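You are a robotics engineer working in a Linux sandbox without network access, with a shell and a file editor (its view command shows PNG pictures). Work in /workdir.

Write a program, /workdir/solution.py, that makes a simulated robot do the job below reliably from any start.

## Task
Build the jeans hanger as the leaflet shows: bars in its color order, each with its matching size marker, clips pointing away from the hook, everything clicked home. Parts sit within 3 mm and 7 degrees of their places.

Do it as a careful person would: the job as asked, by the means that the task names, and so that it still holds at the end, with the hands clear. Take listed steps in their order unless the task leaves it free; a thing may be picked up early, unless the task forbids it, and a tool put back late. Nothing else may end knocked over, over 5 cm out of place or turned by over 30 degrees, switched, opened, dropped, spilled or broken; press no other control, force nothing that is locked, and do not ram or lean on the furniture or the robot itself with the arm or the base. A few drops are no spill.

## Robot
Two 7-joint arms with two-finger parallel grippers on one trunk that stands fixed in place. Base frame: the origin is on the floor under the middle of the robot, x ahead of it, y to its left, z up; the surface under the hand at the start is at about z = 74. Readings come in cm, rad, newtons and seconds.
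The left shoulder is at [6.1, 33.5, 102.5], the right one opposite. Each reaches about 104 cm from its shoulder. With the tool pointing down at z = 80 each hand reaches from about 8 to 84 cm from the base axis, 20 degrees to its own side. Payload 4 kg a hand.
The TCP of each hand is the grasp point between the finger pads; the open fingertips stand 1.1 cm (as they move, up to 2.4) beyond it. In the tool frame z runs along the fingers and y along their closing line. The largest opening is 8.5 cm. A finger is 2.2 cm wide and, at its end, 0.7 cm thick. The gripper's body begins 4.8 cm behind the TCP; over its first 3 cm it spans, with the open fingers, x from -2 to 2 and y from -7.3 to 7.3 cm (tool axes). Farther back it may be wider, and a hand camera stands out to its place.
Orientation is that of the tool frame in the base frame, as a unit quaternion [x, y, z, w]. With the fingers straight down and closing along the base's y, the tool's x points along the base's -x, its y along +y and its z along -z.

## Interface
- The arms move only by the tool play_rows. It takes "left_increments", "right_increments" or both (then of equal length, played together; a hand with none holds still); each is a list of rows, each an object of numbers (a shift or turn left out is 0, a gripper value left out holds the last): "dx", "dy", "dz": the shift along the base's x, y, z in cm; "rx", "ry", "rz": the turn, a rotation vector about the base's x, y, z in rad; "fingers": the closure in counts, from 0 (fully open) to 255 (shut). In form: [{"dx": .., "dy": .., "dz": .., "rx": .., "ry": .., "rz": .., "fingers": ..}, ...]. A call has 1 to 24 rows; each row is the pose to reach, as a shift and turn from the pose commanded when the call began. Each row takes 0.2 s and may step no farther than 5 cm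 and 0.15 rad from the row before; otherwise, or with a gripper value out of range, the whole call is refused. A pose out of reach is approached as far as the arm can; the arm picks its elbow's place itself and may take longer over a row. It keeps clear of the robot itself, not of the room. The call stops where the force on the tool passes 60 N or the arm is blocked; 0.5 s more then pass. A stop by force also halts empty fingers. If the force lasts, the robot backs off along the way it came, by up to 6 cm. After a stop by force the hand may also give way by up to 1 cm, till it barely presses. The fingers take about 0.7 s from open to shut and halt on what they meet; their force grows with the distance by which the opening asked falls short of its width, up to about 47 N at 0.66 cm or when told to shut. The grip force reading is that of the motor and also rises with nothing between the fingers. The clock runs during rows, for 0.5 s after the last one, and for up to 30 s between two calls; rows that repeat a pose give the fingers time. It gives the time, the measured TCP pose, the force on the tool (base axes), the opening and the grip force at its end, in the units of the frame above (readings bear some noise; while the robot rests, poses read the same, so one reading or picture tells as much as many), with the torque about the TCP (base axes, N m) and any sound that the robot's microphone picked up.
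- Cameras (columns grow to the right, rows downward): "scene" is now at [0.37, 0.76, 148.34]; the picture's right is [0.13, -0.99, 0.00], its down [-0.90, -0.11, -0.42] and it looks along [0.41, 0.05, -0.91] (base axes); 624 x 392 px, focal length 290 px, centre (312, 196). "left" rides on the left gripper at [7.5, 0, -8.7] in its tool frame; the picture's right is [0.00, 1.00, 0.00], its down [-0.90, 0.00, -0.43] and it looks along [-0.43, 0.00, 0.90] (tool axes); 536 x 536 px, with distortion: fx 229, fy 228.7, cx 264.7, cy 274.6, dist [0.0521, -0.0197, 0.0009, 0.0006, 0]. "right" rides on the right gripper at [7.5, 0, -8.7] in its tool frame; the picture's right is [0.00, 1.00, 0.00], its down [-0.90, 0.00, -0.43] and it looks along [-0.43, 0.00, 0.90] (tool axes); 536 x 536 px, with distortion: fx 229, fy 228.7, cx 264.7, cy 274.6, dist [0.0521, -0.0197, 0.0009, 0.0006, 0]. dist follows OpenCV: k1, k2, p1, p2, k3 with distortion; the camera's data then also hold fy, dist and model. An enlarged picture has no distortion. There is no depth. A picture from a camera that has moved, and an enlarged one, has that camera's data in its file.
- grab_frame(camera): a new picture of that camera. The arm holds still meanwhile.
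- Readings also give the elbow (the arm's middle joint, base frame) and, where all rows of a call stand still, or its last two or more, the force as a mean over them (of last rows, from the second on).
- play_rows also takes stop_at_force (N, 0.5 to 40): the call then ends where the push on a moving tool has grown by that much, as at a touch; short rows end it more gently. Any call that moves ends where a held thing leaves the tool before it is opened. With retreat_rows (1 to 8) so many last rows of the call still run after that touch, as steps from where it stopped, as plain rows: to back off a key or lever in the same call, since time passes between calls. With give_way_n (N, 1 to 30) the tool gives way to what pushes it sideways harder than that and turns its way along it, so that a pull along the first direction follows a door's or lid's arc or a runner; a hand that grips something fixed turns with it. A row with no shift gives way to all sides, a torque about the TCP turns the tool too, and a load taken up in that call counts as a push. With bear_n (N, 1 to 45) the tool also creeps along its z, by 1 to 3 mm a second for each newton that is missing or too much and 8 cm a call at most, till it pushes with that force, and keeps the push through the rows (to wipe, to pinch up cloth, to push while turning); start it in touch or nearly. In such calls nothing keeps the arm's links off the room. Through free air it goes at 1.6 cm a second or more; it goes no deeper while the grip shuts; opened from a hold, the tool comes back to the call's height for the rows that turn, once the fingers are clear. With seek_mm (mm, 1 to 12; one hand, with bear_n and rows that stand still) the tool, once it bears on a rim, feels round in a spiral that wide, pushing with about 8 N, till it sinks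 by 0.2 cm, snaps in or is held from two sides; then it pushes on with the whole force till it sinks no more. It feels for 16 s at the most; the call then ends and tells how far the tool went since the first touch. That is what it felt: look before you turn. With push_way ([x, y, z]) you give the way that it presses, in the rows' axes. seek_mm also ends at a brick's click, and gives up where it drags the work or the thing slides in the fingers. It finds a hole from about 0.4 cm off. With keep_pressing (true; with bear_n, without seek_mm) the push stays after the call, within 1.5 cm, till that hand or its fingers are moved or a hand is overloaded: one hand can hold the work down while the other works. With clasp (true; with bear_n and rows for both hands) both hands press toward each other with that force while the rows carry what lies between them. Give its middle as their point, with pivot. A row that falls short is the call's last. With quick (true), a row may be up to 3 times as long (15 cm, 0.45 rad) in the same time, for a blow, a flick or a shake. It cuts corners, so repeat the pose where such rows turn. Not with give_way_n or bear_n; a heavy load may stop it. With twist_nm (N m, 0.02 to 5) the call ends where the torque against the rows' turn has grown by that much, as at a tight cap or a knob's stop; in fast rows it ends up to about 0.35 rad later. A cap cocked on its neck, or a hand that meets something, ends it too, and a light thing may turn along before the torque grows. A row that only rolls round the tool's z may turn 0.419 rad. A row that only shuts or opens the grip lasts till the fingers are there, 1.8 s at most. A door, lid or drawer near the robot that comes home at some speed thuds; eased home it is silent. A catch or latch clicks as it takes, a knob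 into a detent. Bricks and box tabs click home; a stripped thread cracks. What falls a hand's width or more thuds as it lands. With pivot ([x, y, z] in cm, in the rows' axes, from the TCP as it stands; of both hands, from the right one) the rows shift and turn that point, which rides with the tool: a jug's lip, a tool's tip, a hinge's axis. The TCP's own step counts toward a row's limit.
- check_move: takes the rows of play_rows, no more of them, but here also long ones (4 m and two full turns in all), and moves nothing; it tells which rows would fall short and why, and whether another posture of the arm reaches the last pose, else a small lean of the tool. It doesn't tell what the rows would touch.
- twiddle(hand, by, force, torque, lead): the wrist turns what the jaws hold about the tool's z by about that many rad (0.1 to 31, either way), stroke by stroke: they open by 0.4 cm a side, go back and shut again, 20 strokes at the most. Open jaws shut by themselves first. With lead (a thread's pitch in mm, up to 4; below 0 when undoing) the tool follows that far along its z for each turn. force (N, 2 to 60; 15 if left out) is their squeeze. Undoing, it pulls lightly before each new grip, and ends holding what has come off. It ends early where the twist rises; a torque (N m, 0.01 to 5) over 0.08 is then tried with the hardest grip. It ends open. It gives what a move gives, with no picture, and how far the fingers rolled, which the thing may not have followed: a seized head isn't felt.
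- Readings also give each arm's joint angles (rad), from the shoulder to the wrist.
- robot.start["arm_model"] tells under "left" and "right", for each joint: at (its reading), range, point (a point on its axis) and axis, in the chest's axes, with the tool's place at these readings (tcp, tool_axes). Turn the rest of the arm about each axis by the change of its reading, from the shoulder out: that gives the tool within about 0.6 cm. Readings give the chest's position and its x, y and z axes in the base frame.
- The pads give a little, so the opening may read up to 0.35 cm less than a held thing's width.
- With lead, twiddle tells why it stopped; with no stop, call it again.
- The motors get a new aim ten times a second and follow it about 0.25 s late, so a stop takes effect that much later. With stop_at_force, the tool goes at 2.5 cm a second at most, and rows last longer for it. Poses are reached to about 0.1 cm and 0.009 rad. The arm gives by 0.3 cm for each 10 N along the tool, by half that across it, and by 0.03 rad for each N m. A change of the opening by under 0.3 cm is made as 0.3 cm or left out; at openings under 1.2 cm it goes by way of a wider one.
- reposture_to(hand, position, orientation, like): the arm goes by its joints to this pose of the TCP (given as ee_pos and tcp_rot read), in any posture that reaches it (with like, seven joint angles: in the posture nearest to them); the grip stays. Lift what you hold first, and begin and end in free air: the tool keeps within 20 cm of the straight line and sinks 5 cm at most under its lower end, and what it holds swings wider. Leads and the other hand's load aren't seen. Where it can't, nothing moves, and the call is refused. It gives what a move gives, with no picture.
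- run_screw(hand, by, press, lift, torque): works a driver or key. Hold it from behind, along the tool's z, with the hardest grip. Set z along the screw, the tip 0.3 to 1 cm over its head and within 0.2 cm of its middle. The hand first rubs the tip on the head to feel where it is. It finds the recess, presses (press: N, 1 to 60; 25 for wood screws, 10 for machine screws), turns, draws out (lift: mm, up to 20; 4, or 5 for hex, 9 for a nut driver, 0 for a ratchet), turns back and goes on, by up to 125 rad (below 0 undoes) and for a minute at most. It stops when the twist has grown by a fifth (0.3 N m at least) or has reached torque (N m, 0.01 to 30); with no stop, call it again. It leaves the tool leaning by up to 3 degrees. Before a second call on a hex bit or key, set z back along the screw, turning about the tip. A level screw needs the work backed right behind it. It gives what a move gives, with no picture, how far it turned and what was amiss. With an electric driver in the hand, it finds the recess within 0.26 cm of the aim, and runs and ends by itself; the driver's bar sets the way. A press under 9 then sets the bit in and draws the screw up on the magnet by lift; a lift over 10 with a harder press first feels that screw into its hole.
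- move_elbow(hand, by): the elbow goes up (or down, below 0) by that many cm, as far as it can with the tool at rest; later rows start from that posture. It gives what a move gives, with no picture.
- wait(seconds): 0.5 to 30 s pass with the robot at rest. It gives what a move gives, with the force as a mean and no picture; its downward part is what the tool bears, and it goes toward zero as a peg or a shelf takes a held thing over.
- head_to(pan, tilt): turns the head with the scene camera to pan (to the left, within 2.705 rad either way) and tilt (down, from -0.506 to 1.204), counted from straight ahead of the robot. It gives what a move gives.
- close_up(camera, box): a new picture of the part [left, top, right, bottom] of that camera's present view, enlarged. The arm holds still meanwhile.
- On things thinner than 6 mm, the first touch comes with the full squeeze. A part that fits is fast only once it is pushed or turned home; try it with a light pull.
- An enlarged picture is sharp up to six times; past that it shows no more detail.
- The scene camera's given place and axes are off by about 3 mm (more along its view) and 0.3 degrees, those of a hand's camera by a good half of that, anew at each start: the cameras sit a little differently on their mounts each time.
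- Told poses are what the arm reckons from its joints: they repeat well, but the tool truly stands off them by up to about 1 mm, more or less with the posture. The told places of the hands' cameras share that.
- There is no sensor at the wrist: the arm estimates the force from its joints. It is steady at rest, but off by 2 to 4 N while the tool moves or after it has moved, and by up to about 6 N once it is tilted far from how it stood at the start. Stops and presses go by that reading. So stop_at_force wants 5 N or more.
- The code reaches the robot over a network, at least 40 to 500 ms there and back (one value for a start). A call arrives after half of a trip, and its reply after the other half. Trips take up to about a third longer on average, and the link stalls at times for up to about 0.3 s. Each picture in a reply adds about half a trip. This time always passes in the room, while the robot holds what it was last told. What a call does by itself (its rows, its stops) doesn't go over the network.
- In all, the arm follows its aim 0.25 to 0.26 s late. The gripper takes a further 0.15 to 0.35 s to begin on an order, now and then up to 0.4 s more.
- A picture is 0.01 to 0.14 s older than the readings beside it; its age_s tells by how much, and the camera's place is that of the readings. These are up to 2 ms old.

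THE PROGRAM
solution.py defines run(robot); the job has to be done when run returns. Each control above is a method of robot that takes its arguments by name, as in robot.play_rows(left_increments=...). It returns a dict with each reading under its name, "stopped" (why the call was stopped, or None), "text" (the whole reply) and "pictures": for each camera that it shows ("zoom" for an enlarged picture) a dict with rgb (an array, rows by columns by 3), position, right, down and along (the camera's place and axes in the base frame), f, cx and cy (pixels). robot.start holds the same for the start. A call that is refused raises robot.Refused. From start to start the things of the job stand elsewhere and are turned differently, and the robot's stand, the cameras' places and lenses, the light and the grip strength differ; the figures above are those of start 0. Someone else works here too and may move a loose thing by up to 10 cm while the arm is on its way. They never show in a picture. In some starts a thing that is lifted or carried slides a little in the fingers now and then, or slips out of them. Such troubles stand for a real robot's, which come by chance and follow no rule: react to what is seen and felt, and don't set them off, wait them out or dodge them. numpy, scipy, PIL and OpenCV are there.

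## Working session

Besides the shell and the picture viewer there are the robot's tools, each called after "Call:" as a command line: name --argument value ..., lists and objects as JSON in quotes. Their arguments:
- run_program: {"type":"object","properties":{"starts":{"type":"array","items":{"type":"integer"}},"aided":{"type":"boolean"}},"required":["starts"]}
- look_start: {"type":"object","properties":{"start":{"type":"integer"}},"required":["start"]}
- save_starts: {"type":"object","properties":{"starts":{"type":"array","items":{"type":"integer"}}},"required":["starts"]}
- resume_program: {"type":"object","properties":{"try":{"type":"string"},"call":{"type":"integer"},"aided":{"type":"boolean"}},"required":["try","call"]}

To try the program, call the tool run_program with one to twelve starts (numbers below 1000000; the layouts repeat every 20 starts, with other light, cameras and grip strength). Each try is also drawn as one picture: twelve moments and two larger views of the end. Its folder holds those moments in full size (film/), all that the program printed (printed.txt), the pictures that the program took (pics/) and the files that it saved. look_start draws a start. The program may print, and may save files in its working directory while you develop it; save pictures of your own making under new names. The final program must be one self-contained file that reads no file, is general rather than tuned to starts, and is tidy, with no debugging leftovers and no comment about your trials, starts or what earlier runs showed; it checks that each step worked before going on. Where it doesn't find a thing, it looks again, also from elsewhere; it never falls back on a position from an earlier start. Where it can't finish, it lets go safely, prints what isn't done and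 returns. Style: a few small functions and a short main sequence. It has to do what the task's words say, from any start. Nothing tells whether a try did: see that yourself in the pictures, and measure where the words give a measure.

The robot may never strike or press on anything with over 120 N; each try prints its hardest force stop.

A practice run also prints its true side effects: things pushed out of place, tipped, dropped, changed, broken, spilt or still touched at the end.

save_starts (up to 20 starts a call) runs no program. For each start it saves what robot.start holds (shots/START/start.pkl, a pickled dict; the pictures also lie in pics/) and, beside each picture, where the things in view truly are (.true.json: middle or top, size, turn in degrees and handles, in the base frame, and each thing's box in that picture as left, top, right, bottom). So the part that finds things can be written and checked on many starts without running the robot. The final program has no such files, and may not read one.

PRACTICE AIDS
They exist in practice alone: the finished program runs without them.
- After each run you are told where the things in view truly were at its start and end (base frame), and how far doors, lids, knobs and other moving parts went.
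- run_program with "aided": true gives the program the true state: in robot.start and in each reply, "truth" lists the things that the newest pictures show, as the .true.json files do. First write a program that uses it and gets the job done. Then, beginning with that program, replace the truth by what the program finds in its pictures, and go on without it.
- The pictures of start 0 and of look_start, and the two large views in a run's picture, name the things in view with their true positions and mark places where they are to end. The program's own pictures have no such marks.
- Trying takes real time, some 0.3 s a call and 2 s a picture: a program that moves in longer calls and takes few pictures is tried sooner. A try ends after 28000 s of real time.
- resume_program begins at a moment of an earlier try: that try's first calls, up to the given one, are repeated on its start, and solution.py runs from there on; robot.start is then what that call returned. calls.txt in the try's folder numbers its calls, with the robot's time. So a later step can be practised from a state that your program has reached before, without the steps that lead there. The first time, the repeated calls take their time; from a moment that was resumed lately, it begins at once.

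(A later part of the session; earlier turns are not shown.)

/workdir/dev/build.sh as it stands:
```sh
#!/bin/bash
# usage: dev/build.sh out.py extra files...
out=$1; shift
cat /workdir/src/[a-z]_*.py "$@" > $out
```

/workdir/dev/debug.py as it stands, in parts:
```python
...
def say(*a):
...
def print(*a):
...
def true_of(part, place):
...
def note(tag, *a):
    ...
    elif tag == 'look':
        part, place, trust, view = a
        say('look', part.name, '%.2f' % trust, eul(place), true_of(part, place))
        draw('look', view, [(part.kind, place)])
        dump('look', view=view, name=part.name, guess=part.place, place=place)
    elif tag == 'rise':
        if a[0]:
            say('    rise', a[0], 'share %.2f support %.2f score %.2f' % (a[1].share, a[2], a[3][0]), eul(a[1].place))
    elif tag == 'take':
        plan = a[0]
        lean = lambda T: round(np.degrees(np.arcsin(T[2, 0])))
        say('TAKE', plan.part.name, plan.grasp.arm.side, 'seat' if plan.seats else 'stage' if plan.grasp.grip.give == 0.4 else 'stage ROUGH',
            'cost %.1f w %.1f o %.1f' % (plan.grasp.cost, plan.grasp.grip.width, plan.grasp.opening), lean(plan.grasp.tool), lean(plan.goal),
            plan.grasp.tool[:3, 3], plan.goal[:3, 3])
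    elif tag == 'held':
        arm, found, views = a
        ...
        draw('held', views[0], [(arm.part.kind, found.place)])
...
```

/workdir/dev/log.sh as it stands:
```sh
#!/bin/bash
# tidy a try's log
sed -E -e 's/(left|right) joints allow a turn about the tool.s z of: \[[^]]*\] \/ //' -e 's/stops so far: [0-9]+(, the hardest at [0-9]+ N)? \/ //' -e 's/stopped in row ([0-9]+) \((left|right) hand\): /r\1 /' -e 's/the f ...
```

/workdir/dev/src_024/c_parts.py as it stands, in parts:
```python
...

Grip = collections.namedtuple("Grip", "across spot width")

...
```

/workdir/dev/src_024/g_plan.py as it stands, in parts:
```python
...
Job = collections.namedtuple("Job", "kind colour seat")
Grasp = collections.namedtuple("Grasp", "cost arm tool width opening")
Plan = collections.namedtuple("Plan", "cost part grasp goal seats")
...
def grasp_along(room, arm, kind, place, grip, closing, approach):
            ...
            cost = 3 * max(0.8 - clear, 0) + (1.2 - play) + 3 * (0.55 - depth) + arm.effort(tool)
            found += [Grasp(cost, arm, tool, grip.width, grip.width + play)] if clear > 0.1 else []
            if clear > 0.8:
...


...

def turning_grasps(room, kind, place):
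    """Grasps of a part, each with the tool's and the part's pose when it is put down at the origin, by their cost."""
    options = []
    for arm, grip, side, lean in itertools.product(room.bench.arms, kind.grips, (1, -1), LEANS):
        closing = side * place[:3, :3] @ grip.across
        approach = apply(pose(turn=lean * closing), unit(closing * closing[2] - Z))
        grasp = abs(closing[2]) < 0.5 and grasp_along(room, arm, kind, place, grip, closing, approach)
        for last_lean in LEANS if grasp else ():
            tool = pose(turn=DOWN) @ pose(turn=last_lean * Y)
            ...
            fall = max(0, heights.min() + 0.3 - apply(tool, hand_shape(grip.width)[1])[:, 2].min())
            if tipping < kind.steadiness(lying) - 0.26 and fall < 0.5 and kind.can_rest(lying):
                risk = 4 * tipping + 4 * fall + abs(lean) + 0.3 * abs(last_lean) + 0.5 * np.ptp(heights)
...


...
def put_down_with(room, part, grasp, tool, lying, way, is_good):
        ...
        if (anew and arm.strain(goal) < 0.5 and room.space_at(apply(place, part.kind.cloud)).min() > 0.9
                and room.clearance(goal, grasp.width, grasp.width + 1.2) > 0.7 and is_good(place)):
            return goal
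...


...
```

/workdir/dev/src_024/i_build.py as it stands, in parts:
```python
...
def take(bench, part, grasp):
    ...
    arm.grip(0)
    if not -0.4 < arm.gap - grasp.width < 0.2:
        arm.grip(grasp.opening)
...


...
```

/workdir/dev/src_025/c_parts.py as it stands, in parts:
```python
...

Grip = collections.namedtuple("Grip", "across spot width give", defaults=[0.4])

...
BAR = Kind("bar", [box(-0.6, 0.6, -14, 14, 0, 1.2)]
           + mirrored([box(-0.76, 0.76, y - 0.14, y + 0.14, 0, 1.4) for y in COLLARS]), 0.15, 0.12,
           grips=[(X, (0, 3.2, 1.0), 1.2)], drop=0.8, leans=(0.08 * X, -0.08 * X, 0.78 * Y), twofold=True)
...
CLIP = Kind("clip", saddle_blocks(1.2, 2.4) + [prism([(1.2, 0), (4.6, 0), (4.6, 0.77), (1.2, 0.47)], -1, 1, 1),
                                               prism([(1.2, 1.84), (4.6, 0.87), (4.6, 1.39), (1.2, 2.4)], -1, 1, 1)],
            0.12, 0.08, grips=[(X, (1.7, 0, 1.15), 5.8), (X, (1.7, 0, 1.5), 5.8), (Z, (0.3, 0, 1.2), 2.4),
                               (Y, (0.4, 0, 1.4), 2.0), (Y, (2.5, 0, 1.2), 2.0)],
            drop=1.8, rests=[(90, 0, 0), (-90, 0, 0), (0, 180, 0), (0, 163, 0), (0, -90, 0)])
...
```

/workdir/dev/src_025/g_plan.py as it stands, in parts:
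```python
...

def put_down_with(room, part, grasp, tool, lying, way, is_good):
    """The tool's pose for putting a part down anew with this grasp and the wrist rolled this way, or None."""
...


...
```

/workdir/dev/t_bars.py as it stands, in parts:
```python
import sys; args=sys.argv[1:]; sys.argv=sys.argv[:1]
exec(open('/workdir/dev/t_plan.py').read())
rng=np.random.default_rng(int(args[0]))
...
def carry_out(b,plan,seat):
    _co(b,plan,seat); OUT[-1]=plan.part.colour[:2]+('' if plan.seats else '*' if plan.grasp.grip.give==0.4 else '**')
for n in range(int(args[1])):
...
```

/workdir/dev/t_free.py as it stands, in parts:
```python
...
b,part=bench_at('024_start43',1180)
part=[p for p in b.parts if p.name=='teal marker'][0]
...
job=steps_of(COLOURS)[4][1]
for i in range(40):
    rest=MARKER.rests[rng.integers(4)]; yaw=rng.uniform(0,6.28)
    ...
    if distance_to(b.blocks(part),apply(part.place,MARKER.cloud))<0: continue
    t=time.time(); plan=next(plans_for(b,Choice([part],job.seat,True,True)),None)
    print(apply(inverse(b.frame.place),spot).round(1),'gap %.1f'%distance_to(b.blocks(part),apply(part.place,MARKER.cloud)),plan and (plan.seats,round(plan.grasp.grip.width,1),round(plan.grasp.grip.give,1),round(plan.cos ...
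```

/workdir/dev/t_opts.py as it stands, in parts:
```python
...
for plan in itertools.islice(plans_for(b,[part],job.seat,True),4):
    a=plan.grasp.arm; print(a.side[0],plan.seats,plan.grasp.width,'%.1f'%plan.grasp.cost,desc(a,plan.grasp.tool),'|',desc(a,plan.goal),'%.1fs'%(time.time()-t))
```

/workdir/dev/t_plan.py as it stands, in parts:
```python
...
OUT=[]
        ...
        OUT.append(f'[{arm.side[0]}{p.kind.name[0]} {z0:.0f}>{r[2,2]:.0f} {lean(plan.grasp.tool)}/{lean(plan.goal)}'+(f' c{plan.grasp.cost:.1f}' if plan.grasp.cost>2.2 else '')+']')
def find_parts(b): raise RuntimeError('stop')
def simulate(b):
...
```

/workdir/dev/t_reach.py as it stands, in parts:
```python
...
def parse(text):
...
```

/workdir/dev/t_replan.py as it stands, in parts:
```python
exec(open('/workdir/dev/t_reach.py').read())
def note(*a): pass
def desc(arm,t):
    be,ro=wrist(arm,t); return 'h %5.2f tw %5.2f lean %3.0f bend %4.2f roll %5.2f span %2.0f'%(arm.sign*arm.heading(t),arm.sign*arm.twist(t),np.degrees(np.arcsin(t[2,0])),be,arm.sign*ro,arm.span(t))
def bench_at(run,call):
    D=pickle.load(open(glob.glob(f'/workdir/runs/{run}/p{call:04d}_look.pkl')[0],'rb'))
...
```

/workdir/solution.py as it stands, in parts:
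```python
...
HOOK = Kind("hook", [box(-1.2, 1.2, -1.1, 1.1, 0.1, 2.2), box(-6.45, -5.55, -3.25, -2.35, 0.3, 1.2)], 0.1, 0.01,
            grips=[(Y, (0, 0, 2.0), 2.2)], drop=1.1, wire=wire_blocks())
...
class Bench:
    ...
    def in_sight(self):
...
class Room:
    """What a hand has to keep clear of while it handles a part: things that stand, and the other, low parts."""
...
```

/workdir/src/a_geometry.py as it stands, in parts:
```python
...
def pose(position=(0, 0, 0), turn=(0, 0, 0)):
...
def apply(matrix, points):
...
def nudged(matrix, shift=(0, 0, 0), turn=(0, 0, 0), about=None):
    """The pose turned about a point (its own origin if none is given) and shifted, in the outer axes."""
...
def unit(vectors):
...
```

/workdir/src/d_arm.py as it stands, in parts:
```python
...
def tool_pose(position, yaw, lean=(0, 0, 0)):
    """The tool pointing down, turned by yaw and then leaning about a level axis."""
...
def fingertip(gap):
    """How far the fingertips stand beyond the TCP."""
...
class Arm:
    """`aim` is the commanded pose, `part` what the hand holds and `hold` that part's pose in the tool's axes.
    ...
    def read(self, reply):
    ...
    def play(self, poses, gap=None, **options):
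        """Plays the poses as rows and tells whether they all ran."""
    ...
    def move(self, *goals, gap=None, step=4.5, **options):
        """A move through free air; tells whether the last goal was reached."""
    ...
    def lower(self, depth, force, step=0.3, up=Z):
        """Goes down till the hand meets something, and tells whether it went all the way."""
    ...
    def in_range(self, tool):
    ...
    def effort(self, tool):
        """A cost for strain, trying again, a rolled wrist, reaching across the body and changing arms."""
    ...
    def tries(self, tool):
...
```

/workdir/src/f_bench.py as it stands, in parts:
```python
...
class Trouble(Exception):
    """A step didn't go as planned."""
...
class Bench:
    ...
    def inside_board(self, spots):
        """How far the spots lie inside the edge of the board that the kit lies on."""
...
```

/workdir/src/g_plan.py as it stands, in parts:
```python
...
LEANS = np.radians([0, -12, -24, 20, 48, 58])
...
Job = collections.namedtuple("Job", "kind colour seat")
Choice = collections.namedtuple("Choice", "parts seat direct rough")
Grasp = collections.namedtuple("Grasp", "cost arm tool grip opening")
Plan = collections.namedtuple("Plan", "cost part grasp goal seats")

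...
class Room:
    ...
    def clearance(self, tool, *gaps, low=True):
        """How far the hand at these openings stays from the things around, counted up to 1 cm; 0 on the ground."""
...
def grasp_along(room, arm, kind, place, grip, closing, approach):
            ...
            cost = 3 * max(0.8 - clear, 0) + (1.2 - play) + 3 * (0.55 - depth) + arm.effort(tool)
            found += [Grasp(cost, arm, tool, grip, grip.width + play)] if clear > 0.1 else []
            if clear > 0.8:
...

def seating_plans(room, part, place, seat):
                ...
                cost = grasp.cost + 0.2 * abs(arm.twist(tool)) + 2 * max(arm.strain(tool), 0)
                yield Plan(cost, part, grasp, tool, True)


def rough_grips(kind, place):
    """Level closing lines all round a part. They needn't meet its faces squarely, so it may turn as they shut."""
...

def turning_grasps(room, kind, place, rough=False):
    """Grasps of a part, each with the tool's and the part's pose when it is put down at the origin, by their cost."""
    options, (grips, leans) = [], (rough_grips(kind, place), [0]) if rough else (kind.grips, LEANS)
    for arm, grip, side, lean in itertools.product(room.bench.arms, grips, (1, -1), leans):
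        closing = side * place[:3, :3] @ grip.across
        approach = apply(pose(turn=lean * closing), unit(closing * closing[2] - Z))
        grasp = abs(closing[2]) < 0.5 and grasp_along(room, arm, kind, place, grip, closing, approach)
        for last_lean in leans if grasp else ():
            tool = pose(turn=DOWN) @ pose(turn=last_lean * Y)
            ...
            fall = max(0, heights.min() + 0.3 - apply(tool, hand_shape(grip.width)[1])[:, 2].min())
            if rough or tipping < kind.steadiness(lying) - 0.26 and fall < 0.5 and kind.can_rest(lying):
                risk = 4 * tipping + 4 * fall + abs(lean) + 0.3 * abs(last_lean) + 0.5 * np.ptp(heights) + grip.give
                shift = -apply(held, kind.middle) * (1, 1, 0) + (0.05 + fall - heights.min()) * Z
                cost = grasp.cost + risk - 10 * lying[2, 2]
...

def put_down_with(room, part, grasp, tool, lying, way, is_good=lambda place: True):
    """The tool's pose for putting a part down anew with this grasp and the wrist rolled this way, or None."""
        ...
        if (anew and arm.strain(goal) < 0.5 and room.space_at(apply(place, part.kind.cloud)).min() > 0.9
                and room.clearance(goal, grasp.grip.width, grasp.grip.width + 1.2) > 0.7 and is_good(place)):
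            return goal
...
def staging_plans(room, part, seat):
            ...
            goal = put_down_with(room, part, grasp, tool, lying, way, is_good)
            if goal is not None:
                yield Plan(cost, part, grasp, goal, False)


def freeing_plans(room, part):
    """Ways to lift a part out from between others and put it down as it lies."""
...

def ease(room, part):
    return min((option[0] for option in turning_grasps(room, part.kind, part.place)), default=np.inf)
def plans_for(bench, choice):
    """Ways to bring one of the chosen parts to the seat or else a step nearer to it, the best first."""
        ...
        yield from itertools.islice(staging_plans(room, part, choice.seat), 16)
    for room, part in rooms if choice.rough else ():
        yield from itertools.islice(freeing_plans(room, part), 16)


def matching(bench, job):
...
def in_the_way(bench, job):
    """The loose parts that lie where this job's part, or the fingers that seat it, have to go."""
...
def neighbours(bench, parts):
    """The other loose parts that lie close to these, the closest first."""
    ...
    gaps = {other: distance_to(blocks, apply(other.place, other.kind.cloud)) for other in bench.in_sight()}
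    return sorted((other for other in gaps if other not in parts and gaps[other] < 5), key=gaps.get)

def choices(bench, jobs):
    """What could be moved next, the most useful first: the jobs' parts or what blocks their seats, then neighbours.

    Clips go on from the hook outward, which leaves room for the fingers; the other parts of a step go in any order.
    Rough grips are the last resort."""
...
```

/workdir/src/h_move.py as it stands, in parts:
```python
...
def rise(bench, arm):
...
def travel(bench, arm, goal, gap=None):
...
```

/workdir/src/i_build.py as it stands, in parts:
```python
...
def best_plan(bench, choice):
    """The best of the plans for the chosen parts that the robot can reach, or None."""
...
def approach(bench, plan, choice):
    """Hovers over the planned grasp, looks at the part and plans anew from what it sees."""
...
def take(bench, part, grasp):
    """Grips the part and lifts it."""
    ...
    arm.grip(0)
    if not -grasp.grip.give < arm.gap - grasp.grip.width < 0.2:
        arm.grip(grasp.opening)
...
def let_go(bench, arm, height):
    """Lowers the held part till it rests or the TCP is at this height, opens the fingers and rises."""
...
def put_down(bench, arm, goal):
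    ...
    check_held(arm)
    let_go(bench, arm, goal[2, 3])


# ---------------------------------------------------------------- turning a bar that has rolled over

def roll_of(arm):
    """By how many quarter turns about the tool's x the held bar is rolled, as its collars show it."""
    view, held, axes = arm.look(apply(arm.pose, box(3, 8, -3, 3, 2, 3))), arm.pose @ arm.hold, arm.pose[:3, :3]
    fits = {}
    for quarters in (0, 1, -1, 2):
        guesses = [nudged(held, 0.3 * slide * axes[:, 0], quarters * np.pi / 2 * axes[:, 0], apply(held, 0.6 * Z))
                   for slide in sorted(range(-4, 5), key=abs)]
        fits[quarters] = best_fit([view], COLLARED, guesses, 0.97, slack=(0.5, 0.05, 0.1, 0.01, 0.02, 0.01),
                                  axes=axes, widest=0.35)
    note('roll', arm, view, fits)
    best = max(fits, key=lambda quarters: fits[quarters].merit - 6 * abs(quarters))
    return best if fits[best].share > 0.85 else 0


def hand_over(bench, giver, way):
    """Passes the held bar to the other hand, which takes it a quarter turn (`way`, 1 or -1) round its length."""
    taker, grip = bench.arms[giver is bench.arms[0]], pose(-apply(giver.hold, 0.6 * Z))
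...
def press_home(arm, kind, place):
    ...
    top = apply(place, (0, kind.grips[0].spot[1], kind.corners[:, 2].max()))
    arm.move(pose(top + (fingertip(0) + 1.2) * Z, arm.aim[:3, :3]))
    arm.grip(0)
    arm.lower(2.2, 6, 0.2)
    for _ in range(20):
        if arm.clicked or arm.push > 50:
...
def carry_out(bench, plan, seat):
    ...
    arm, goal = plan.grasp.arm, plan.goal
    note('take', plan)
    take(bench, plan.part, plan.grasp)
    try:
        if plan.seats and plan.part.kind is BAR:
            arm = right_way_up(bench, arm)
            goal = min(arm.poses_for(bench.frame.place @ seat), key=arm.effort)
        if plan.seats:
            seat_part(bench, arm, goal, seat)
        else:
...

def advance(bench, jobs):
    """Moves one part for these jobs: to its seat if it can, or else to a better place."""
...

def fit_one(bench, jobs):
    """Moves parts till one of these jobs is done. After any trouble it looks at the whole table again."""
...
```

```bash
cd /workdir; export OMP_NUM_THREADS=1; rm -rf dev/src_026; cp -r src dev/src_026; python - <<'EOF'
def sub(f,a,b):
    f='src/'+f if '/' not in f else f; s=open(f).read(); assert s.count(a)==1,(f,a,s.count(a)); open(f,'w').write(s.replace(a,b))
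def cut(f,a,b,new=''):
    f='src/'+f; s=open(f).read(); i=s.index(a); j=s.index(b,i) if b else len(s); open(f,'w').write(s[:i]+new+s[j:])
sub('c_parts.py','"across spot width give", defaults=[0.4])','"across spot width")')
f='g_plan.py'
sub(f,'"parts seat direct rough")','"parts seat direct")')
sub(f,'"cost arm tool grip opening")','"cost arm tool width opening")')
sub(f,'"cost part grasp goal seats")','"cost part grasp goal action")')
sub(f,'Grasp(cost, arm, tool, grip, grip.width + play)','Grasp(cost, arm, tool, grip.width, grip.width + play)')
sub(f,'yield Plan(cost, part, grasp, tool, True)','yield Plan(cost, part, grasp, tool, "seat")')
cut(f,'def rough_grips','def turning_grasps')
sub(f,'def turning_grasps(room, kind, place, rough=False):','def turning_grasps(room, kind, place):')
sub(f,'''    options, (grips, leans) = [], (rough_grips(kind, place), [0]) if rough else (kind.grips, LEANS)
    for arm, grip, side, lean in itertools.product(room.bench.arms, grips, (1, -1), leans):
''','''    options = []
    for arm, grip, side, lean in itertools.product(room.bench.arms, kind.grips, (1, -1), LEANS):
''')
sub(f,'for last_lean in leans if grasp','for last_lean in LEANS if grasp')
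sub(f,'if rough or tipping','if tipping')
sub(f,' + grip.give\n','\n')
sub(f,'is_good=lambda place: True):','is_good):')
sub(f,'grasp.grip.width, grasp.grip.width + 1.2','grasp.width, grasp.width + 1.2')
cut(f,'def freeing_plans','def ease','''def way_out(room, part):
    """The shift that gains a part the most room while it leads steadily away from all around it, and that gain."""
    points, options = apply(part.place, part.kind.cloud), []
    for angle in np.arange(24) * np.pi / 12:
        shifts = np.outer(np.arange(8) / 2, np.cos(angle) * X + np.sin(angle) * Y)
        gaps = np.minimum(room.taken.query((points + shifts[:, None])[..., :2])[0].min(1), 3)
        inside = np.minimum(room.bench.inside_board(part.middle + shifts), 2)
        end = np.cumprod((np.diff(gaps) > 0) & (np.diff(inside) >= 0)).sum()
        options.append((shifts[end], gaps[end] - gaps[0] - 0.05 * end))
    return max(options, key=lambda option: option[1])


def sliding_plans(room, part):
    """Ways to slide a hemmed-in part to where it has more room, with the shut fingertips pressed on its top."""
    (shift, gain), points = way_out(room, part), apply(part.place, part.kind.points)
    top = np.r_[points.mean(0)[:2], points[:, 2].max()] + 0.4 * unit(shift)
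    for arm, yaw in itertools.product(room.bench.arms, np.arange(8) * np.pi / 4):
        tool = tool_pose(top + fingertip(0) * Z, np.arctan2(shift[1], shift[0]) + yaw)
        clear = min(room.clearance(tool, 0), room.clearance(nudged(tool, shift), 0))
        if gain > 0.3 and clear > 0.05 and arm.in_range(tool) and arm.tries(tool) < 2:
            cost = arm.effort(tool) - 3 * clear
            yield Plan(cost, part, Grasp(cost, arm, tool, 0, 3.5), nudged(tool, shift), "slide")


''')
sub(f,'''            if goal is not None:
                yield Plan(cost, part, grasp, goal, False)''','''            if goal is not None:
                yield Plan(cost, part, grasp, goal, "put down")''')
sub(f,'''    for room, part in rooms if choice.rough else ():
        yield from itertools.islice(freeing_plans(room, part), 16)
''','''    yield from sorted((plan for pair in rooms for plan in sliding_plans(*pair)), key=lambda plan: plan.cost)
''')
sub(f,'gaps[other] < 5)','gaps[other] < 2.6)')
cut(f,'    Clips go on from the hook outward',None,'''    Clips go on from the hook outward, which leaves room for the fingers; other parts of a step go in any order."""
    for job in jobs[:1 if jobs[0].kind is CLIP else None]:
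        wanted, blockers = matching(bench, job), in_the_way(bench, job)
        yield Choice(blockers or wanted, job.seat, len(blockers) < 2 and all(part in wanted for part in blockers))
    for other in neighbours(bench, matching(bench, jobs[0])):
        yield Choice([other], jobs[0].seat, False)
''')
f='i_build.py'
sub(f,'if not -grasp.grip.give < arm.gap - grasp.grip.width < 0.2:','if not -0.4 < arm.gap - grasp.width < 0.2:')
sub(f,'''    let_go(bench, arm, goal[2, 3])


# ---''','''    let_go(bench, arm, goal[2, 3])


def touch(arm, tool):
    """Shuts the fingers just over this pose and lowers them till they touch."""
    arm.move(nudged(tool, 1.2 * Z))
    arm.grip(0)
    arm.lower(2.2, 6, 0.2)


def slide(bench, plan):
    """Slides the plan's part along the board under the fingertips."""
    arm, shift = plan.grasp.arm, (plan.goal - plan.grasp.tool)[:3, 3]
    travel(bench, arm, nudged(plan.grasp.tool, 4 * Z))
    touch(arm, plan.grasp.tool)
    arm.play([nudged(arm.aim, share * shift) for share in np.linspace(0, 1, 14)], bear_n=8, push_way=[0, 0, -1])
    arm.move(nudged(arm.pose, 4 * Z), step=1)
    plan.part.place = nudged(plan.part.place, shift)


# ---''')
sub(f,'''    arm.move(pose(top + (fingertip(0) + 1.2) * Z, arm.aim[:3, :3]))
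    arm.grip(0)
    arm.lower(2.2, 6, 0.2)
''','''    touch(arm, pose(top + fingertip(0) * Z, arm.aim[:3, :3]))
''')
sub(f,"    note('take', plan)\n    take(","    take(")
sub(f,'if plan.seats and plan.part.kind is BAR:','if plan.action == "seat" and plan.part.kind is BAR:')
sub(f,'        if plan.seats:\n','        if plan.action == "seat":\n')
cut(f,'def advance','def fit_one','''def next_plan(bench, jobs):
    """The most useful move for these jobs after a close look at its part (None if it is off then), and the seat."""
    for choice in choices(bench, jobs):
        plan = best_plan(bench, choice)
        if plan:
            return approach(bench, plan, choice), choice.seat
    raise Trouble(f"no {jobs[0].colour} {jobs[0].kind.name} can be taken")


def advance(bench, jobs):
    """Moves one part for these jobs: to its seat if it can, or else to a better place."""
    for arm in filter(Arm.askew, bench.arms):
        rise(bench, arm)
    plan, seat = next_plan(bench, jobs)
    note('take', plan)
    if plan and plan.action == "slide":
        slide(bench, plan)
    elif plan:
        carry_out(bench, plan, seat)


''')
sub('dev/debug.py',"plan.grasp.grip.width","plan.grasp.width")
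sub('dev/debug.py',"'seat' if plan.seats else 'stage' if plan.grasp.grip.give == 0.4 else 'stage ROUGH',","{'put down': 'stage'}.get(plan.action, plan.action),")
sub('dev/debug.py',"    elif tag == 'take':\n","    elif tag == 'take' and a[0] is None:\n        say('no plan after the look')\n    elif tag == 'take':\n")
sub('dev/t_plan.py',"    if plan.seats:","    if plan.action=='seat':")
sub('dev/t_plan.py',"def find_parts(b)","def note(*a): pass\ndef slide(b,plan):\n    d=(plan.goal-plan.grasp.tool)[:3,3]; plan.part.place=nudged(plan.part.place,d); OUT.append('<%s %.1f>'%(plan.part.colour[:2],np.linalg.norm(d)))\ndef find_parts(b)")
sub('dev/t_bars.py',"('' if plan.seats else '*' if plan.grasp.grip.give==0.4 else '**')","('' if plan.action=='seat' else '*')")
sub('dev/t_free.py',"Choice([part],job.seat,True,True)","Choice([part],job.seat,True)")
sub('dev/t_free.py',"(plan.seats,round(plan.grasp.grip.width,1),round(plan.grasp.grip.give,1),round(plan.cost,1))","(plan.action,plan.grasp.width,round(plan.cost,1),(plan.goal-plan.grasp.tool)[:2,3].round(1))")
sub('dev/t_free.py',"""print(apply(""","""
    if plan and plan.action=='slide':
        q=part.place; part.place=nudged(q,(plan.goal-plan.grasp.tool)[:3,3]); p2=next(plans_for(b,Choice([part],job.seat,True)),None); print('    then',p2 and p2.action); part.place=q
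    print(apply(""")
sub('dev/t_free.py',"range(40)","range(120)")
EOF
(timeout 500 python dev/t_bars.py 1 20 > /tmp/a0.txt 2>&1;  python dev/t_free.py > /tmp/a2.txt 2>&1 ) & timeout 500 python dev/t_bars.py 2 20 > /tmp/a1.txt 2>&1; wait; cat /tmp/a0.txt /tmp/a1.txt | grep -v Looking;  sed 's/np.float[0-9]*//g' /tmp/a2.txt | grep -v "put down', \|'seat', "; wc -l /tmp/a2.txt
```

```text
9 yellow gap 1.1 0s bl <pi 1.0> pi te ye pu
7 yellow gap 0.4 0s bl <pi 1.5> pi te ye pu
13 purple gap 0.3 0s bl <pi 3.0> pi te <ye 2.5> ye pu
0 teal gap 0.1 0s bl pi <te 3.0> te ye pu
17 purple gap 0.5 0s bl <pi 1.5> pi te ye pu
4 pink gap 0.7 0s bl pi te ye pu
13 purple gap 0.1 0s bl <pi 3.0> pi te ye* ye pu
15 yellow gap 0.9 0s bl pi te ye pu
15 pink gap 0.7 0s bl pi te ye pu
5 pink gap 0.4 0s bl <pi 2.5> pi te ye pu
8 pink gap 1.3 0s bl pi te ye pu
0 pink gap 0.3 0s bl <pi 3.0> pi te ye pu
9 purple gap 0.3 0s bl <pi 2.0> pi te ye pu
9 pink gap 1.5 3s bl pi* pi te ye pu
1 teal gap 0.6 0s bl pi <te 2.5> te ye pu
18 teal gap 1.0 7s bl pi <te 3.5> te ye pu
6 purple gap 1.4 0s bl pi <te 0.5> te ye pu
16 yellow gap 1.5 0s bl pi te ye* ye pu
4 pink gap 1.0 25s bl <pi 2.0> pi te ye pu
0 teal gap 0.4 0s bl <pi 1.5> pi <te 2.5> te ye pu
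16 purple gap 1.5 0s bl pi te ye pu
18 yellow gap 0.6 0s bl <pi 1.5> pi te ye pu
14 teal gap 1.3 16s bl <pi 2.0> pi te ye pu
3 purple gap 0.5 2s bl <pi 1.5> pi* pi te ye pu
15 yellow gap 0.3 0s bl <pi 3.0> pi te ye pu
19 yellow gap 1.2 0s bl pi te ye pu
16 pink gap 1.3 0s bl pi te ye pu
9 purple gap 1.5 0s bl pi te ye pu
15 pink gap 1.3 21s bl <pi 2.0> pi te ye pu
15 teal gap 0.8 0s bl pi te ye pu
8 teal gap 0.6 0s bl pi <te 2.5> te ye pu
18 yellow gap 1.2 0s bl pi te ye pu
1 purple gap 0.2 0s bl pi te <ye 2.5> ye pu
5 yellow gap 0.3 0s bl <pi 2.0> pi te ye pu
12 pink gap 1.4 0s bl pi te ye pu
19 yellow gap 0.1 0s bl <pi 1.5> pi te ye pu
12 pink gap 1.4 0s bl pi te ye pu
14 pink gap 1.5 0s bl pi te ye pu
8 yellow gap 0.6 0s bl pi te ye pu
5 pink gap 0.2 1s bl <pi 0.5> <pu 2.5> <pi 1.5> pi te ye pu
    then put down
[ 5.6 -4.3  0. ] gap 0.1 ('slide', 0, (-1.8), array([0.4, 1.4])) 3.4s
[ -1.9 -10.8   0. ] gap 0.2 None 1.6s
[ 2.7 10.9  0. ] gap 0.0 None 1.4s
[-3.7 11.3  0. ] gap 0.1 None 1.3s
    then put down
[13.3 -5.6  0. ] gap 0.0 ('slide', 0, (-2.0), array([1.8, 1.8])) 3.1s
[ 2.5 11.2  0. ] gap 0.0 None 1.3s
[ 13. -11.   0.] gap 0.3 None 2.1s
[-3.  11.1  0. ] gap 0.5 None 1.8s
[ 13.1 -10.4   0. ] gap 0.1 None 1.3s
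    then put down
[-4.9 -2.6  0. ] gap 0.1 ('slide', 0, (-2.0), array([-0.4, -1.4])) 3.5s
    then put down
[ 3.5 -5.9  0. ] gap 0.1 ('slide', 0, (-1.8), array([ 2.4, -0.6])) 3.7s
36 /tmp/a2.txt
```

```bash
cd /workdir; cat > dev/crowd.py <<'EOF'


# ================================================================ practice only: slide parts against their neighbours first
_fit_one, _way_out, DONE = fit_one, way_out, collections.Counter()


def toward(room, part):
    points = apply(part.place, part.kind.cloud)
    others = np.vstack([apply(o.place, o.kind.cloud) for o in room.bench.in_sight() if o is not part])
    d, i = cKDTree(others[:, :2]).query(points[:, :2])
    way = unit((others[i[d.argmin()]] - points[d.argmin()]) * (1, 1, 0))
    if part.kind is BAR:
        way = np.sign(way @ part.place[:3, 0]) * part.place[:3, 0]
    return way * min(d.min() - 0.15, 4), 1


def fit_one(bench, jobs):
    global way_out
    kind = jobs[0].kind
    if kind is not HOOK and DONE[kind] < 2 and matching(bench, jobs[0]):
        DONE[kind] += 1
        part = matching(bench, jobs[0])[0]
        way_out = toward
        try:
            for plan in sorted(sliding_plans(Room(bench, part), part), key=lambda plan: plan.cost)[:1]:
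                say('CROWD', part.name, part.middle, (plan.goal - plan.grasp.tool)[:3, 3])
                slide(bench, plan)
        finally:
            way_out = _way_out
        find_parts(bench)
        say('CROWDED', [(p.middle, true_of(p, p.place)) for p in bench.in_sight() if p.name == part.name and kind is not CLIP])
    _fit_one(bench, jobs)
EOF
dev/build.sh solution.py dev/debug.py dev/crowd.py; python -c "import ast;ast.parse(open('solution.py').read())"
```

```text
(no output)
```

Call:
run_program --starts '[54,40,51,49]' --aided true

```text
start 54: the program ran to its end; ended at 1540 s after 923 calls; force stops 0; side effects: none; picture: runs/027_start54/film.png
truly, at the start (base frame, cm): hanger frame middle [40.1, 4.3, 75.4], turned -90.0 degrees; hanger hook middle [29.5, 26.1, 75.7], turned -90.0 degrees; pink hanger bar middle [37.3, 38.1, 75.3], turned 90.0 degrees; teal hanger bar middle [40.1, 48.5, 75.3], turned -90.0 degrees; yellow hanger bar middle [40.1, 35.0, 75.3], turned -90.0 degrees; purple hanger bar middle [40.1, 44.0, 75.3], turned -90.0 degrees; hanger clip middle [63.6, -20.8, 75.0], turned 43.0 degrees; hanger clip middle [36.9, -18.2, 75.6], turned -99.0 degrees; hanger clip middle [46.4, -24.1, 75.6], turned -147.0 degrees; hanger clip middle [54.4, -20.2, 75.6], turned -111.0 degrees; hanger clip middle [34.2, -28.2, 75.6], turned -146.0 degrees; hanger clip middle [42.2, -29.7, 75.6], turned 11.0 degrees; hanger clip middle [44.5, -35.7, 75.6], turned -2.0 degrees; hanger clip middle [56.2, -30.0, 75.6], turned -130.0 degrees; pink size marker middle [27.2, -16.7, 75.7], turned -76.0 degrees; teal size marker middle [35.8, -36.6, 75.4], turned 135.0 degrees
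truly, at the end (base frame, cm): hanger frame middle [39.9, 3.5, 75.4], turned -90.0 degrees; hanger hook middle [39.8, 22.9, 76.2], turned -90.0 degrees; pink hanger bar middle [39.9, 10.7, 76.1], turned 90.0 degrees; teal hanger bar middle [39.9, 3.2, 76.1], turned 90.0 degrees; yellow hanger bar middle [39.9, -4.3, 76.1], turned -90.0 degrees; purple hanger bar middle [39.9, -11.8, 76.1], turned -90.0 degrees; hanger clip middle [31.4, -13.5, 76.2], turned -90.0 degrees; hanger clip middle [48.4, -6.0, 76.2], turned -90.0 degrees; hanger clip middle [31.4, -6.0, 76.2], turned -90.0 degrees; hanger clip middle [48.4, 9.0, 76.2], turned -90.0 degrees; hanger clip middle [48.4, -13.5, 76.2], turned -90.0 degrees; hanger clip middle [31.4, 1.5, 76.2], turned -90.0 degrees; hanger clip middle [31.4, 9.0, 76.2], turned -90.0 degrees; hanger clip middle [48.4, 1.5, 76.2], turned -90.0 degrees; pink size marker middle [39.9, 10.7, 76.1], turned -90.0 degrees; teal size marker middle [39.9, 3.2, 76.1], turned 90.0 degrees
[121] Looking again: the fingers met something beside the pink bar.
[921] The hanger is built.
[923] real 2021 s cpu 209

start 40: the program ran to its end; ended at 1516 s after 925 calls; force stops 0; side effects: none; picture: runs/027_start40/film.png
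truly, at the start (base frame, cm): hanger frame middle [45.1, 4.4, 75.4], turned -90.0 degrees; hanger hook middle [34.5, 26.1, 75.7], turned -90.0 degrees; pink hanger bar middle [45.1, 39.5, 75.3], turned -90.0 degrees; teal hanger bar middle [45.1, 48.5, 75.3], turned -90.0 degrees; yellow hanger bar middle [45.1, 35.0, 75.3], turned -90.0 degrees; purple hanger bar middle [45.1, 44.0, 75.3], turned -90.0 degrees; hanger clip middle [38.8, -21.4, 75.8], turned -84.0 degrees; hanger clip middle [44.7, -21.4, 75.8], turned -98.0 degrees; hanger clip middle [53.0, -18.0, 75.6], turned -13.0 degrees; hanger clip middle [63.7, -24.9, 75.3], turned 38.0 degrees; hanger clip middle [38.4, -30.4, 75.8], turned -98.0 degrees; hanger clip middle [47.6, -29.7, 75.6], turned 92.0 degrees; hanger clip middle [51.1, -37.6, 75.0], turned 153.0 degrees; hanger clip middle [59.9, -31.7, 75.6], turned 3.0 degrees; pink size marker middle [30.2, -17.4, 75.7], turned -37.0 degrees; teal size marker middle [34.4, -37.6, 75.0], turned -18.0 degrees
truly, at the end (base frame, cm): hanger frame middle [44.9, 4.1, 75.4], turned -90.0 degrees; hanger hook middle [44.7, 23.4, 76.2], turned -90.0 degrees; pink hanger bar middle [44.9, 11.2, 76.1], turned 90.0 degrees; teal hanger bar middle [45.0, 3.7, 76.1], turned 90.0 degrees; yellow hanger bar middle [45.0, -3.8, 76.1], turned -90.0 degrees; purple hanger bar middle [45.0, -11.3, 76.1], turned -90.0 degrees; hanger clip middle [36.5, 2.0, 76.2], turned -90.0 degrees; hanger clip middle [36.5, -5.5, 76.2], turned -90.0 degrees; hanger clip middle [53.4, 9.6, 76.2], turned -90.0 degrees; hanger clip middle [53.5, -5.4, 76.2], turned -90.0 degrees; hanger clip middle [36.4, 9.5, 76.2], turned -89.0 degrees; hanger clip middle [36.5, -13.0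, 76.2], turned -90.0 degrees; hanger clip middle [53.5, 2.1, 76.2], turned -90.0 degrees; hanger clip middle [53.5, -12.9, 76.2], turned -90.0 degrees; pink size marker middle [44.9, 11.2, 76.1], turned -90.0 degrees; teal size marker middle [45.0, 3.7, 76.1], turned -90.0 degrees
[235] Looking again: the fingers missed the teal bar.
solution.py:1354: UserWarning: Gimbal lock detected. Setting third angle to zero since it is not possible to uniquely determine all angles.
  note('look', part, place, trust, view)
[923] The hanger is built.
[925] real 2010 s cpu 201

start 51: the program ran to its end; ended at 1864 s after 899 calls; force stops 0; side effects: none; picture: runs/027_start51/film.png
truly, at the start (base frame, cm): hanger frame middle [50.1, 9.3, 75.4], turned -90.0 degrees; hanger hook middle [56.4, 32.3, 75.7], turned 172.0 degrees; pink hanger bar middle [45.4, 44.9, 75.3], turned -88.0 degrees; teal hanger bar middle [50.1, 53.5, 75.3], turned -90.0 degrees; yellow hanger bar middle [50.1, 40.0, 75.3], turned -90.0 degrees; purple hanger bar middle [50.1, 49.0, 75.3], turned -90.0 degrees; hanger clip middle [39.4, -17.5, 75.6], turned 61.0 degrees; hanger clip middle [49.5, -12.6, 75.6], turned -39.0 degrees; hanger clip middle [56.3, -16.4, 75.8], turned -87.0 degrees; hanger clip middle [75.0, -21.9, 75.0], turned 101.0 degrees; hanger clip middle [40.1, -24.3, 75.6], turned -179.0 degrees; hanger clip middle [49.6, -30.9, 75.6], turned -57.0 degrees; hanger clip middle [60.3, -28.7, 75.6], turned -113.0 degrees; hanger clip middle [67.4, -30.2, 75.5], turned -10.0 degrees; pink size marker middle [32.3, 6.9, 75.4], turned 164.0 degrees; teal size marker middle [47.9, -23.8, 75.7], turned -130.0 degrees
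truly, at the end (base frame, cm): hanger frame middle [50.2, 9.5, 75.4], turned -89.0 degrees; hanger hook middle [49.7, 28.9, 76.2], turned -89.0 degrees; pink hanger bar middle [50.1, 16.7, 76.1], turned 91.0 degrees; teal hanger bar middle [50.2, 9.2, 76.1], turned 91.0 degrees; yellow hanger bar middle [50.4, 1.7, 76.1], turned -89.0 degrees; purple hanger bar middle [50.6, -5.8, 76.1], turned -89.0 degrees; hanger clip middle [41.8, 7.3, 76.2], turned -89.0 degrees; hanger clip middle [42.1, -7.7, 76.2], turned -89.0 degrees; hanger clip middle [41.6, 14.8, 76.2], turned -89.0 degrees; hanger clip middle [58.9, 0.2, 76.2], turned -89.0 degrees; hanger clip middle [41.9, -0.2, 76.2], turned -89.0 degrees; hanger clip middle [58.8, 7.7, 76.2], turned -89.0 degrees; hanger clip middle [58.6, 15.2, 76.2], turned -89.0 degrees; hanger clip middle [59.1, -7.3, 76.2], turned -89.0 degrees; pink size marker middle [50.1, 16.7, 76.1], turned -89.0 degrees; teal size marker middle [50.2, 9.2, 76.1], turned -88.0 degrees
solution.py:1354: UserWarning: Gimbal lock detected. Setting third angle to zero since it is not possible to uniquely determine all angles.
  note('look', part, place, trust, view)
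[897] The hanger is built.
[899] real 2502 s cpu 213

start 49: the program ran to its end; ended at 1433 s after 873 calls; force stops 0; side effects: none; picture: runs/027_start49/film.png
truly, at the start (base frame, cm): hanger frame middle [45.1, -0.6, 75.4], turned -90.0 degrees; hanger hook middle [34.5, 24.1, 75.7], turned -4.0 degrees; pink hanger bar middle [45.1, 34.5, 75.3], turned -90.0 degrees; teal hanger bar middle [45.1, 43.5, 75.3], turned -90.0 degrees; yellow hanger bar middle [45.1, 30.0, 75.3], turned -90.0 degrees; purple hanger bar middle [45.1, 39.0, 75.3], turned -90.0 degrees; hanger clip middle [38.1, -32.8, 75.6], turned -15.0 degrees; hanger clip middle [44.7, -26.4, 75.8], turned -98.0 degrees; hanger clip middle [51.3, -26.4, 75.8], turned -87.0 degrees; hanger clip middle [58.7, -21.8, 75.6], turned 13.0 degrees; hanger clip middle [58.8, -33.1, 75.6], turned 22.0 degrees; hanger clip middle [38.8, -38.2, 75.6], turned 163.0 degrees; hanger clip middle [51.4, -35.4, 75.8], turned -84.0 degrees; hanger clip middle [57.2, -39.7, 75.6], turned 25.0 degrees; pink size marker middle [39.4, -23.8, 75.7], turned -133.0 degrees; teal size marker middle [45.9, -35.3, 75.7], turned -146.0 degrees
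truly, at the end (base frame, cm): hanger frame middle [45.1, -1.1, 75.4], turned -89.0 degrees; hanger hook middle [44.8, 18.2, 76.2], turned -90.0 degrees; pink hanger bar middle [45.0, 6.0, 76.1], turned 91.0 degrees; teal hanger bar middle [45.1, -1.5, 76.1], turned 91.0 degrees; yellow hanger bar middle [45.2, -9.0, 76.1], turned -89.0 degrees; purple hanger bar middle [45.3, -16.5, 76.1], turned -89.0 degrees; hanger clip middle [53.6, 4.4, 76.2], turned -89.0 degrees; hanger clip middle [36.7, -10.7, 76.2], turned -90.0 degrees; hanger clip middle [36.5, 4.3, 76.2], turned -90.0 degrees; hanger clip middle [53.8, -18.1, 76.2], turned -89.0 degrees; hanger clip middle [53.6, -3.1, 76.2], turned -89.0 degrees; hanger clip middle [36.8, -18.2, 76.2], turned -90.0 degrees; hanger clip middle [36.6, -3.2, 76.2], turned -89.0 degrees; hanger clip middle [53.7, -10.6, 76.2], turned -90.0 degrees; pink size marker middle [45.0, 6.0, 76.1], turned -90.0 degrees; teal size marker middle [45.1, -1.5, 76.1], turned -90.0 degrees
solution.py:1354: UserWarning: Gimbal lock detected. Setting third angle to zero since it is not possible to uniquely determine all angles.
  note('look', part, place, trust, view)
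[871] The hanger is built.
[873] real 1895 s cpu 172
```

```bash
cd /workdir; for s in 54 40 51; do echo == $s; dev/log.sh 027_start$s | grep -E "CROWD|slide|Looking|look .* bar|TAKE .* bar|no plan|handed" | sed 's/array//g' | cut -c1-150 | head -34; done
```

```text
== 54
[83 148s] CROWD pink bar [37.17 37.93 75.34] [-0.01 -1.33 0. ]
[113 186s] CROWDED [(([37.2 , 37.95, 75.34]), 'err [-0.1 -0.15 0.04] yaw -0 tilt 0/0')]
[117 227s] look pink bar 1.73 [37.27 38.14 74.68 -0. 0. 89.45] err [-0.03 0.04 0.08] yaw -1 tilt 0/0
[118 227s] TAKE pink bar left seat cost 3.9 w 1.2 o 1.8 0 0 [40.47 38.11 77.96] [43.31 11.43 78.74]
[121 232s] Looking again: the fingers met something beside the pink bar.
[146 271s] look pink bar 1.67 [40.19 37.72 74.6 0. 0. 89.58] err [-0.11 0.02 0. ] yaw -0 tilt 0/0
[147 271s] TAKE pink bar left seat cost 3.6 w 1.2 o 1.8 0 0 [43.39 37.69 77.88] [43.31 11.43 78.74]
[180 308s] CROWD teal bar [40.04 48.56 75.35] [ 0.03 -2.77 -0.11]
[206 331s] CROWDED [(([39.98, 47.39, 75.32]), 'err [-0.12 0.09 0.02] yaw 2 tilt 0/90')]
[210 360s] look teal bar 1.70 [40. 47.49 74.62 -0. 0. 90.21] err [-0.1 0.19 0.02] yaw 2 tilt 0/90
[211 360s] TAKE teal bar left seat cost 0.7 w 1.2 o 1.8 0 0 [43.2 47.51 77.5 ] [43.32 3.92 78.34]
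[223 392s] handed 1.2 1.2 1.5 3.9
[266 460s] look yellow bar 1.71 [40.08 35.02 74.69 -0. 0. 89.87] err [-0.02 0.02 0.09] yaw -0 tilt 0/0
[267 460s] TAKE yellow bar left seat cost 0.0 w 1.2 o 2.4 0 0 [43.28 35.01 77.57] [43.31 -3.55 78.34]
[292 490s] look purple bar 1.71 [40.09 43.72 74.66 -0. 0. 90.08] err [-0.01 0.02 0.06] yaw 0 tilt 0/0
[293 490s] TAKE purple bar left seat cost 0.0 w 1.2 o 2.4 0 0 [43.29 43.73 77.54] [ 43.17 -10.94 78.34]
[330 532s] CROWD black clip [ 42.33 -29.88 75.64] [-0.16 1.26 0. ]
[357 568s] CROWDED []
[402 678s] CROWD black clip [ 42.23 -29.65 75.62] [-0.11 0.88 0. ]
[428 713s] CROWDED []
[723 1178s] CROWD pink marker [ 27.19 -16.82 75.74] [-2.31 -3.27 0. ]
[742 1218s] CROWDED [(([ 25.42, -18.29, 75.65]), 'err [ 0.02 -0.19 0.05] yaw 0 tilt 90/90')]
[787 1305s] CROWD teal marker [ 35.86 -36.64 75.62] [-1.75 0.08 0. ]
[801 1329s] CROWDED [(([ 36.4 , -38.03, 75.09]), 'err [ 0.1 -0.23 -0.01] yaw -1 tilt 0/0')]
== 40
[105 168s] CROWD pink bar [45.04 39.39 75.45] [-0.01 -2.79 0. ]
[138 194s] CROWDED [(([45.23, 37.89, 75.41]), 'err [0.13 0.09 0.11] yaw 6 tilt 0/90')]
[142 228s] look pink bar 1.40 [45.19 37.78 74.8 -0. 0. 89.13] err [ 0.09 -0.02 0.2 ] yaw 6 tilt 0/90
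[143 228s] TAKE pink bar left seat cost 2.5 w 1.2 o 1.8 0 0 [48.39 37.73 77.68] [48.47 11.23 78.41]
[155 261s] handed 1.19 1.19 0.4 0.0
[193 316s] CROWD teal bar [45.22 48.41 75.33] [ 0.04 -2.74 -0.14]
[225 355s] CROWDED [(([45.3 , 47.53, 75.39]), 'err [0.2 0.13 0.09] yaw 8 tilt 0/90')]
[229 388s] look teal bar 1.72 [45.26 47.4 74.69 -0. 0. 90.22] err [ 0.16 -0. 0.09] yaw 8 tilt 0/90
[230 388s] TAKE teal bar left seat cost 0.0 w 1.2 o 2.4 0 0 [48.46 47.41 77.57] [48.38 3.78 78.41]
[235 395s] Looking again: the fingers missed the teal bar.
[262 437s] look teal bar 1.68 [42.19 47.4 74.74 -0. 0. 90.73] err [0.09 0. 0.14] yaw -11 tilt 0/90
[263 437s] TAKE teal bar left seat cost 0.4 w 1.2 o 2.4 0 0 [45.39 47.44 77.62] [48.38 3.78 78.41]
[275 469s] handed 1.19 1.19 -1.3 0.0
[320 542s] look yellow bar 1.53 [45.3 34.56 74.86 -0. 0. 90.91] err [ 0.2 -0.14 0.26] yaw -0 tilt 0/0
[321 542s] TAKE yellow bar left seat cost 0.0 w 1.2 o 2.4 0 0 [48.5 34.61 77.74] [48.4 -3.68 78.41]
[346 575s] look purple bar 1.69 [45.25 43.35 74.64 0. 0. 90.17] err [ 0.15 -0.05 0.04] yaw 0 tilt 0/0
[347 575s] TAKE purple bar left seat cost 0.0 w 1.2 o 2.4 0 0 [48.45 43.36 77.52] [ 48.34 -11.16 78.41]
[369 604s] CROWD black clip [ 47.58 -29.81 75.73] [-0.98 2.36 0. ]
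[398 640s] CROWDED []
[424 702s] CROWD black clip [ 47.55 -29.54 75.72] [-0.91 2.1 0. ]
[448 724s] CROWDED []
[716 1151s] CROWD pink marker [ 30.35 -17.29 75.8 ] [-2.12 3.39 0. ]
[733 1172s] CROWDED [(([ 30.27, -17.39, 75.82]), 'err [0.07 0.01 0.12] yaw 2 tilt 0/0')]
[759 1219s] CROWD teal marker [ 34.4 -37.72 75.08] [-3.46 1.39 0. ]
[775 1242s] CROWDED [(([ 32.41, -37.35, 75.57]), 'err [ 0.01 -0.15 0.07] yaw 1 tilt 90/90')]
== 51
[102 195s] CROWD pink bar [45.18 44.79 75.38] [-0.06 2.27 0. ]
[129 220s] CROWDED [(([45.41, 45.81, 75.38]), 'err [ 0.01 -0.09 0.08] yaw -17 tilt 0/90')]
[133 288s] look pink bar 1.51 [45.36 45.86 74.95 0. -0. 92.04] err [-0.04 -0.04 0.35] yaw -17 tilt 0/90
[134 288s] TAKE pink bar left seat cost 2.6 w 1.2 o 2.4 0 0 [48.56 45.98 78.03] [53.35 16.54 78.56]
[146 325s] handed 1.2 1.2 0.2 1.7
[189 399s] CROWD teal bar [49.97 53.4 75.35] [-0. -2.65 0. ]
[218 442s] CROWDED [(([50.11, 52.54, 75.36]), 'err [0.01 0.14 0.06] yaw 17 tilt 0/90')]
[222 481s] look teal bar 1.66 [50.08 52.61 74.72 -0. 0. 90.02] err [-0.02 0.21 0.12] yaw 17 tilt 0/90
[223 481s] TAKE teal bar left seat cost 0.1 w 1.2 o 2.4 0 0 [53.28 52.61 77.6 ] [53.39 9.17 78.36]
[235 518s] handed 1.2 1.2 0.4 -0.3
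[284 609s] look yellow bar 1.62 [50.21 40.14 74.75 -0. 0. 89.95] err [0.01 0.04 0.15] yaw -0 tilt 0/0
[285 609s] TAKE yellow bar left seat cost 0.0 w 1.2 o 2.4 0 0 [53.41 40.13 77.63] [53.5 1.74 78.36]
[310 650s] look purple bar 1.63 [50.21 48.77 74.51 -0. 0. 89.98] err [ 0.01 0.07 -0.09] yaw -0 tilt 0/0
[311 650s] TAKE purple bar left seat cost 0.6 w 1.2 o 2.4 0 0 [53.41 48.76 77.59] [53.45 -5.61 78.56]
[346 704s] CROWD black clip [ 75.1 -22.07 74.98] [-2.56 -3.07 0. ]
[372 746s] CROWDED []
[398 820s] CROWD black clip [ 72.54 -25.09 74.98] [-0.74 -1.51 0. ]
[424 847s] CROWDED []
[748 1550s] CROWD pink marker [32.32 6.93 75.49] [ 1.85 -3.55 0. ]
[763 1575s] CROWDED [(([31.79, 7. , 75.1 ]), 'err [-0.01 -0. -0. ] yaw 2 tilt 0/0')]
[790 1643s] CROWD teal marker [ 48.02 -23.79 75.78] [3.08 2.55 0. ]
[807 1681s] CROWDED [(([ 49.17, -23.13, 75.82]), 'err [-0.03 -0.13 0.12] yaw 51 tilt 90/90')]
```

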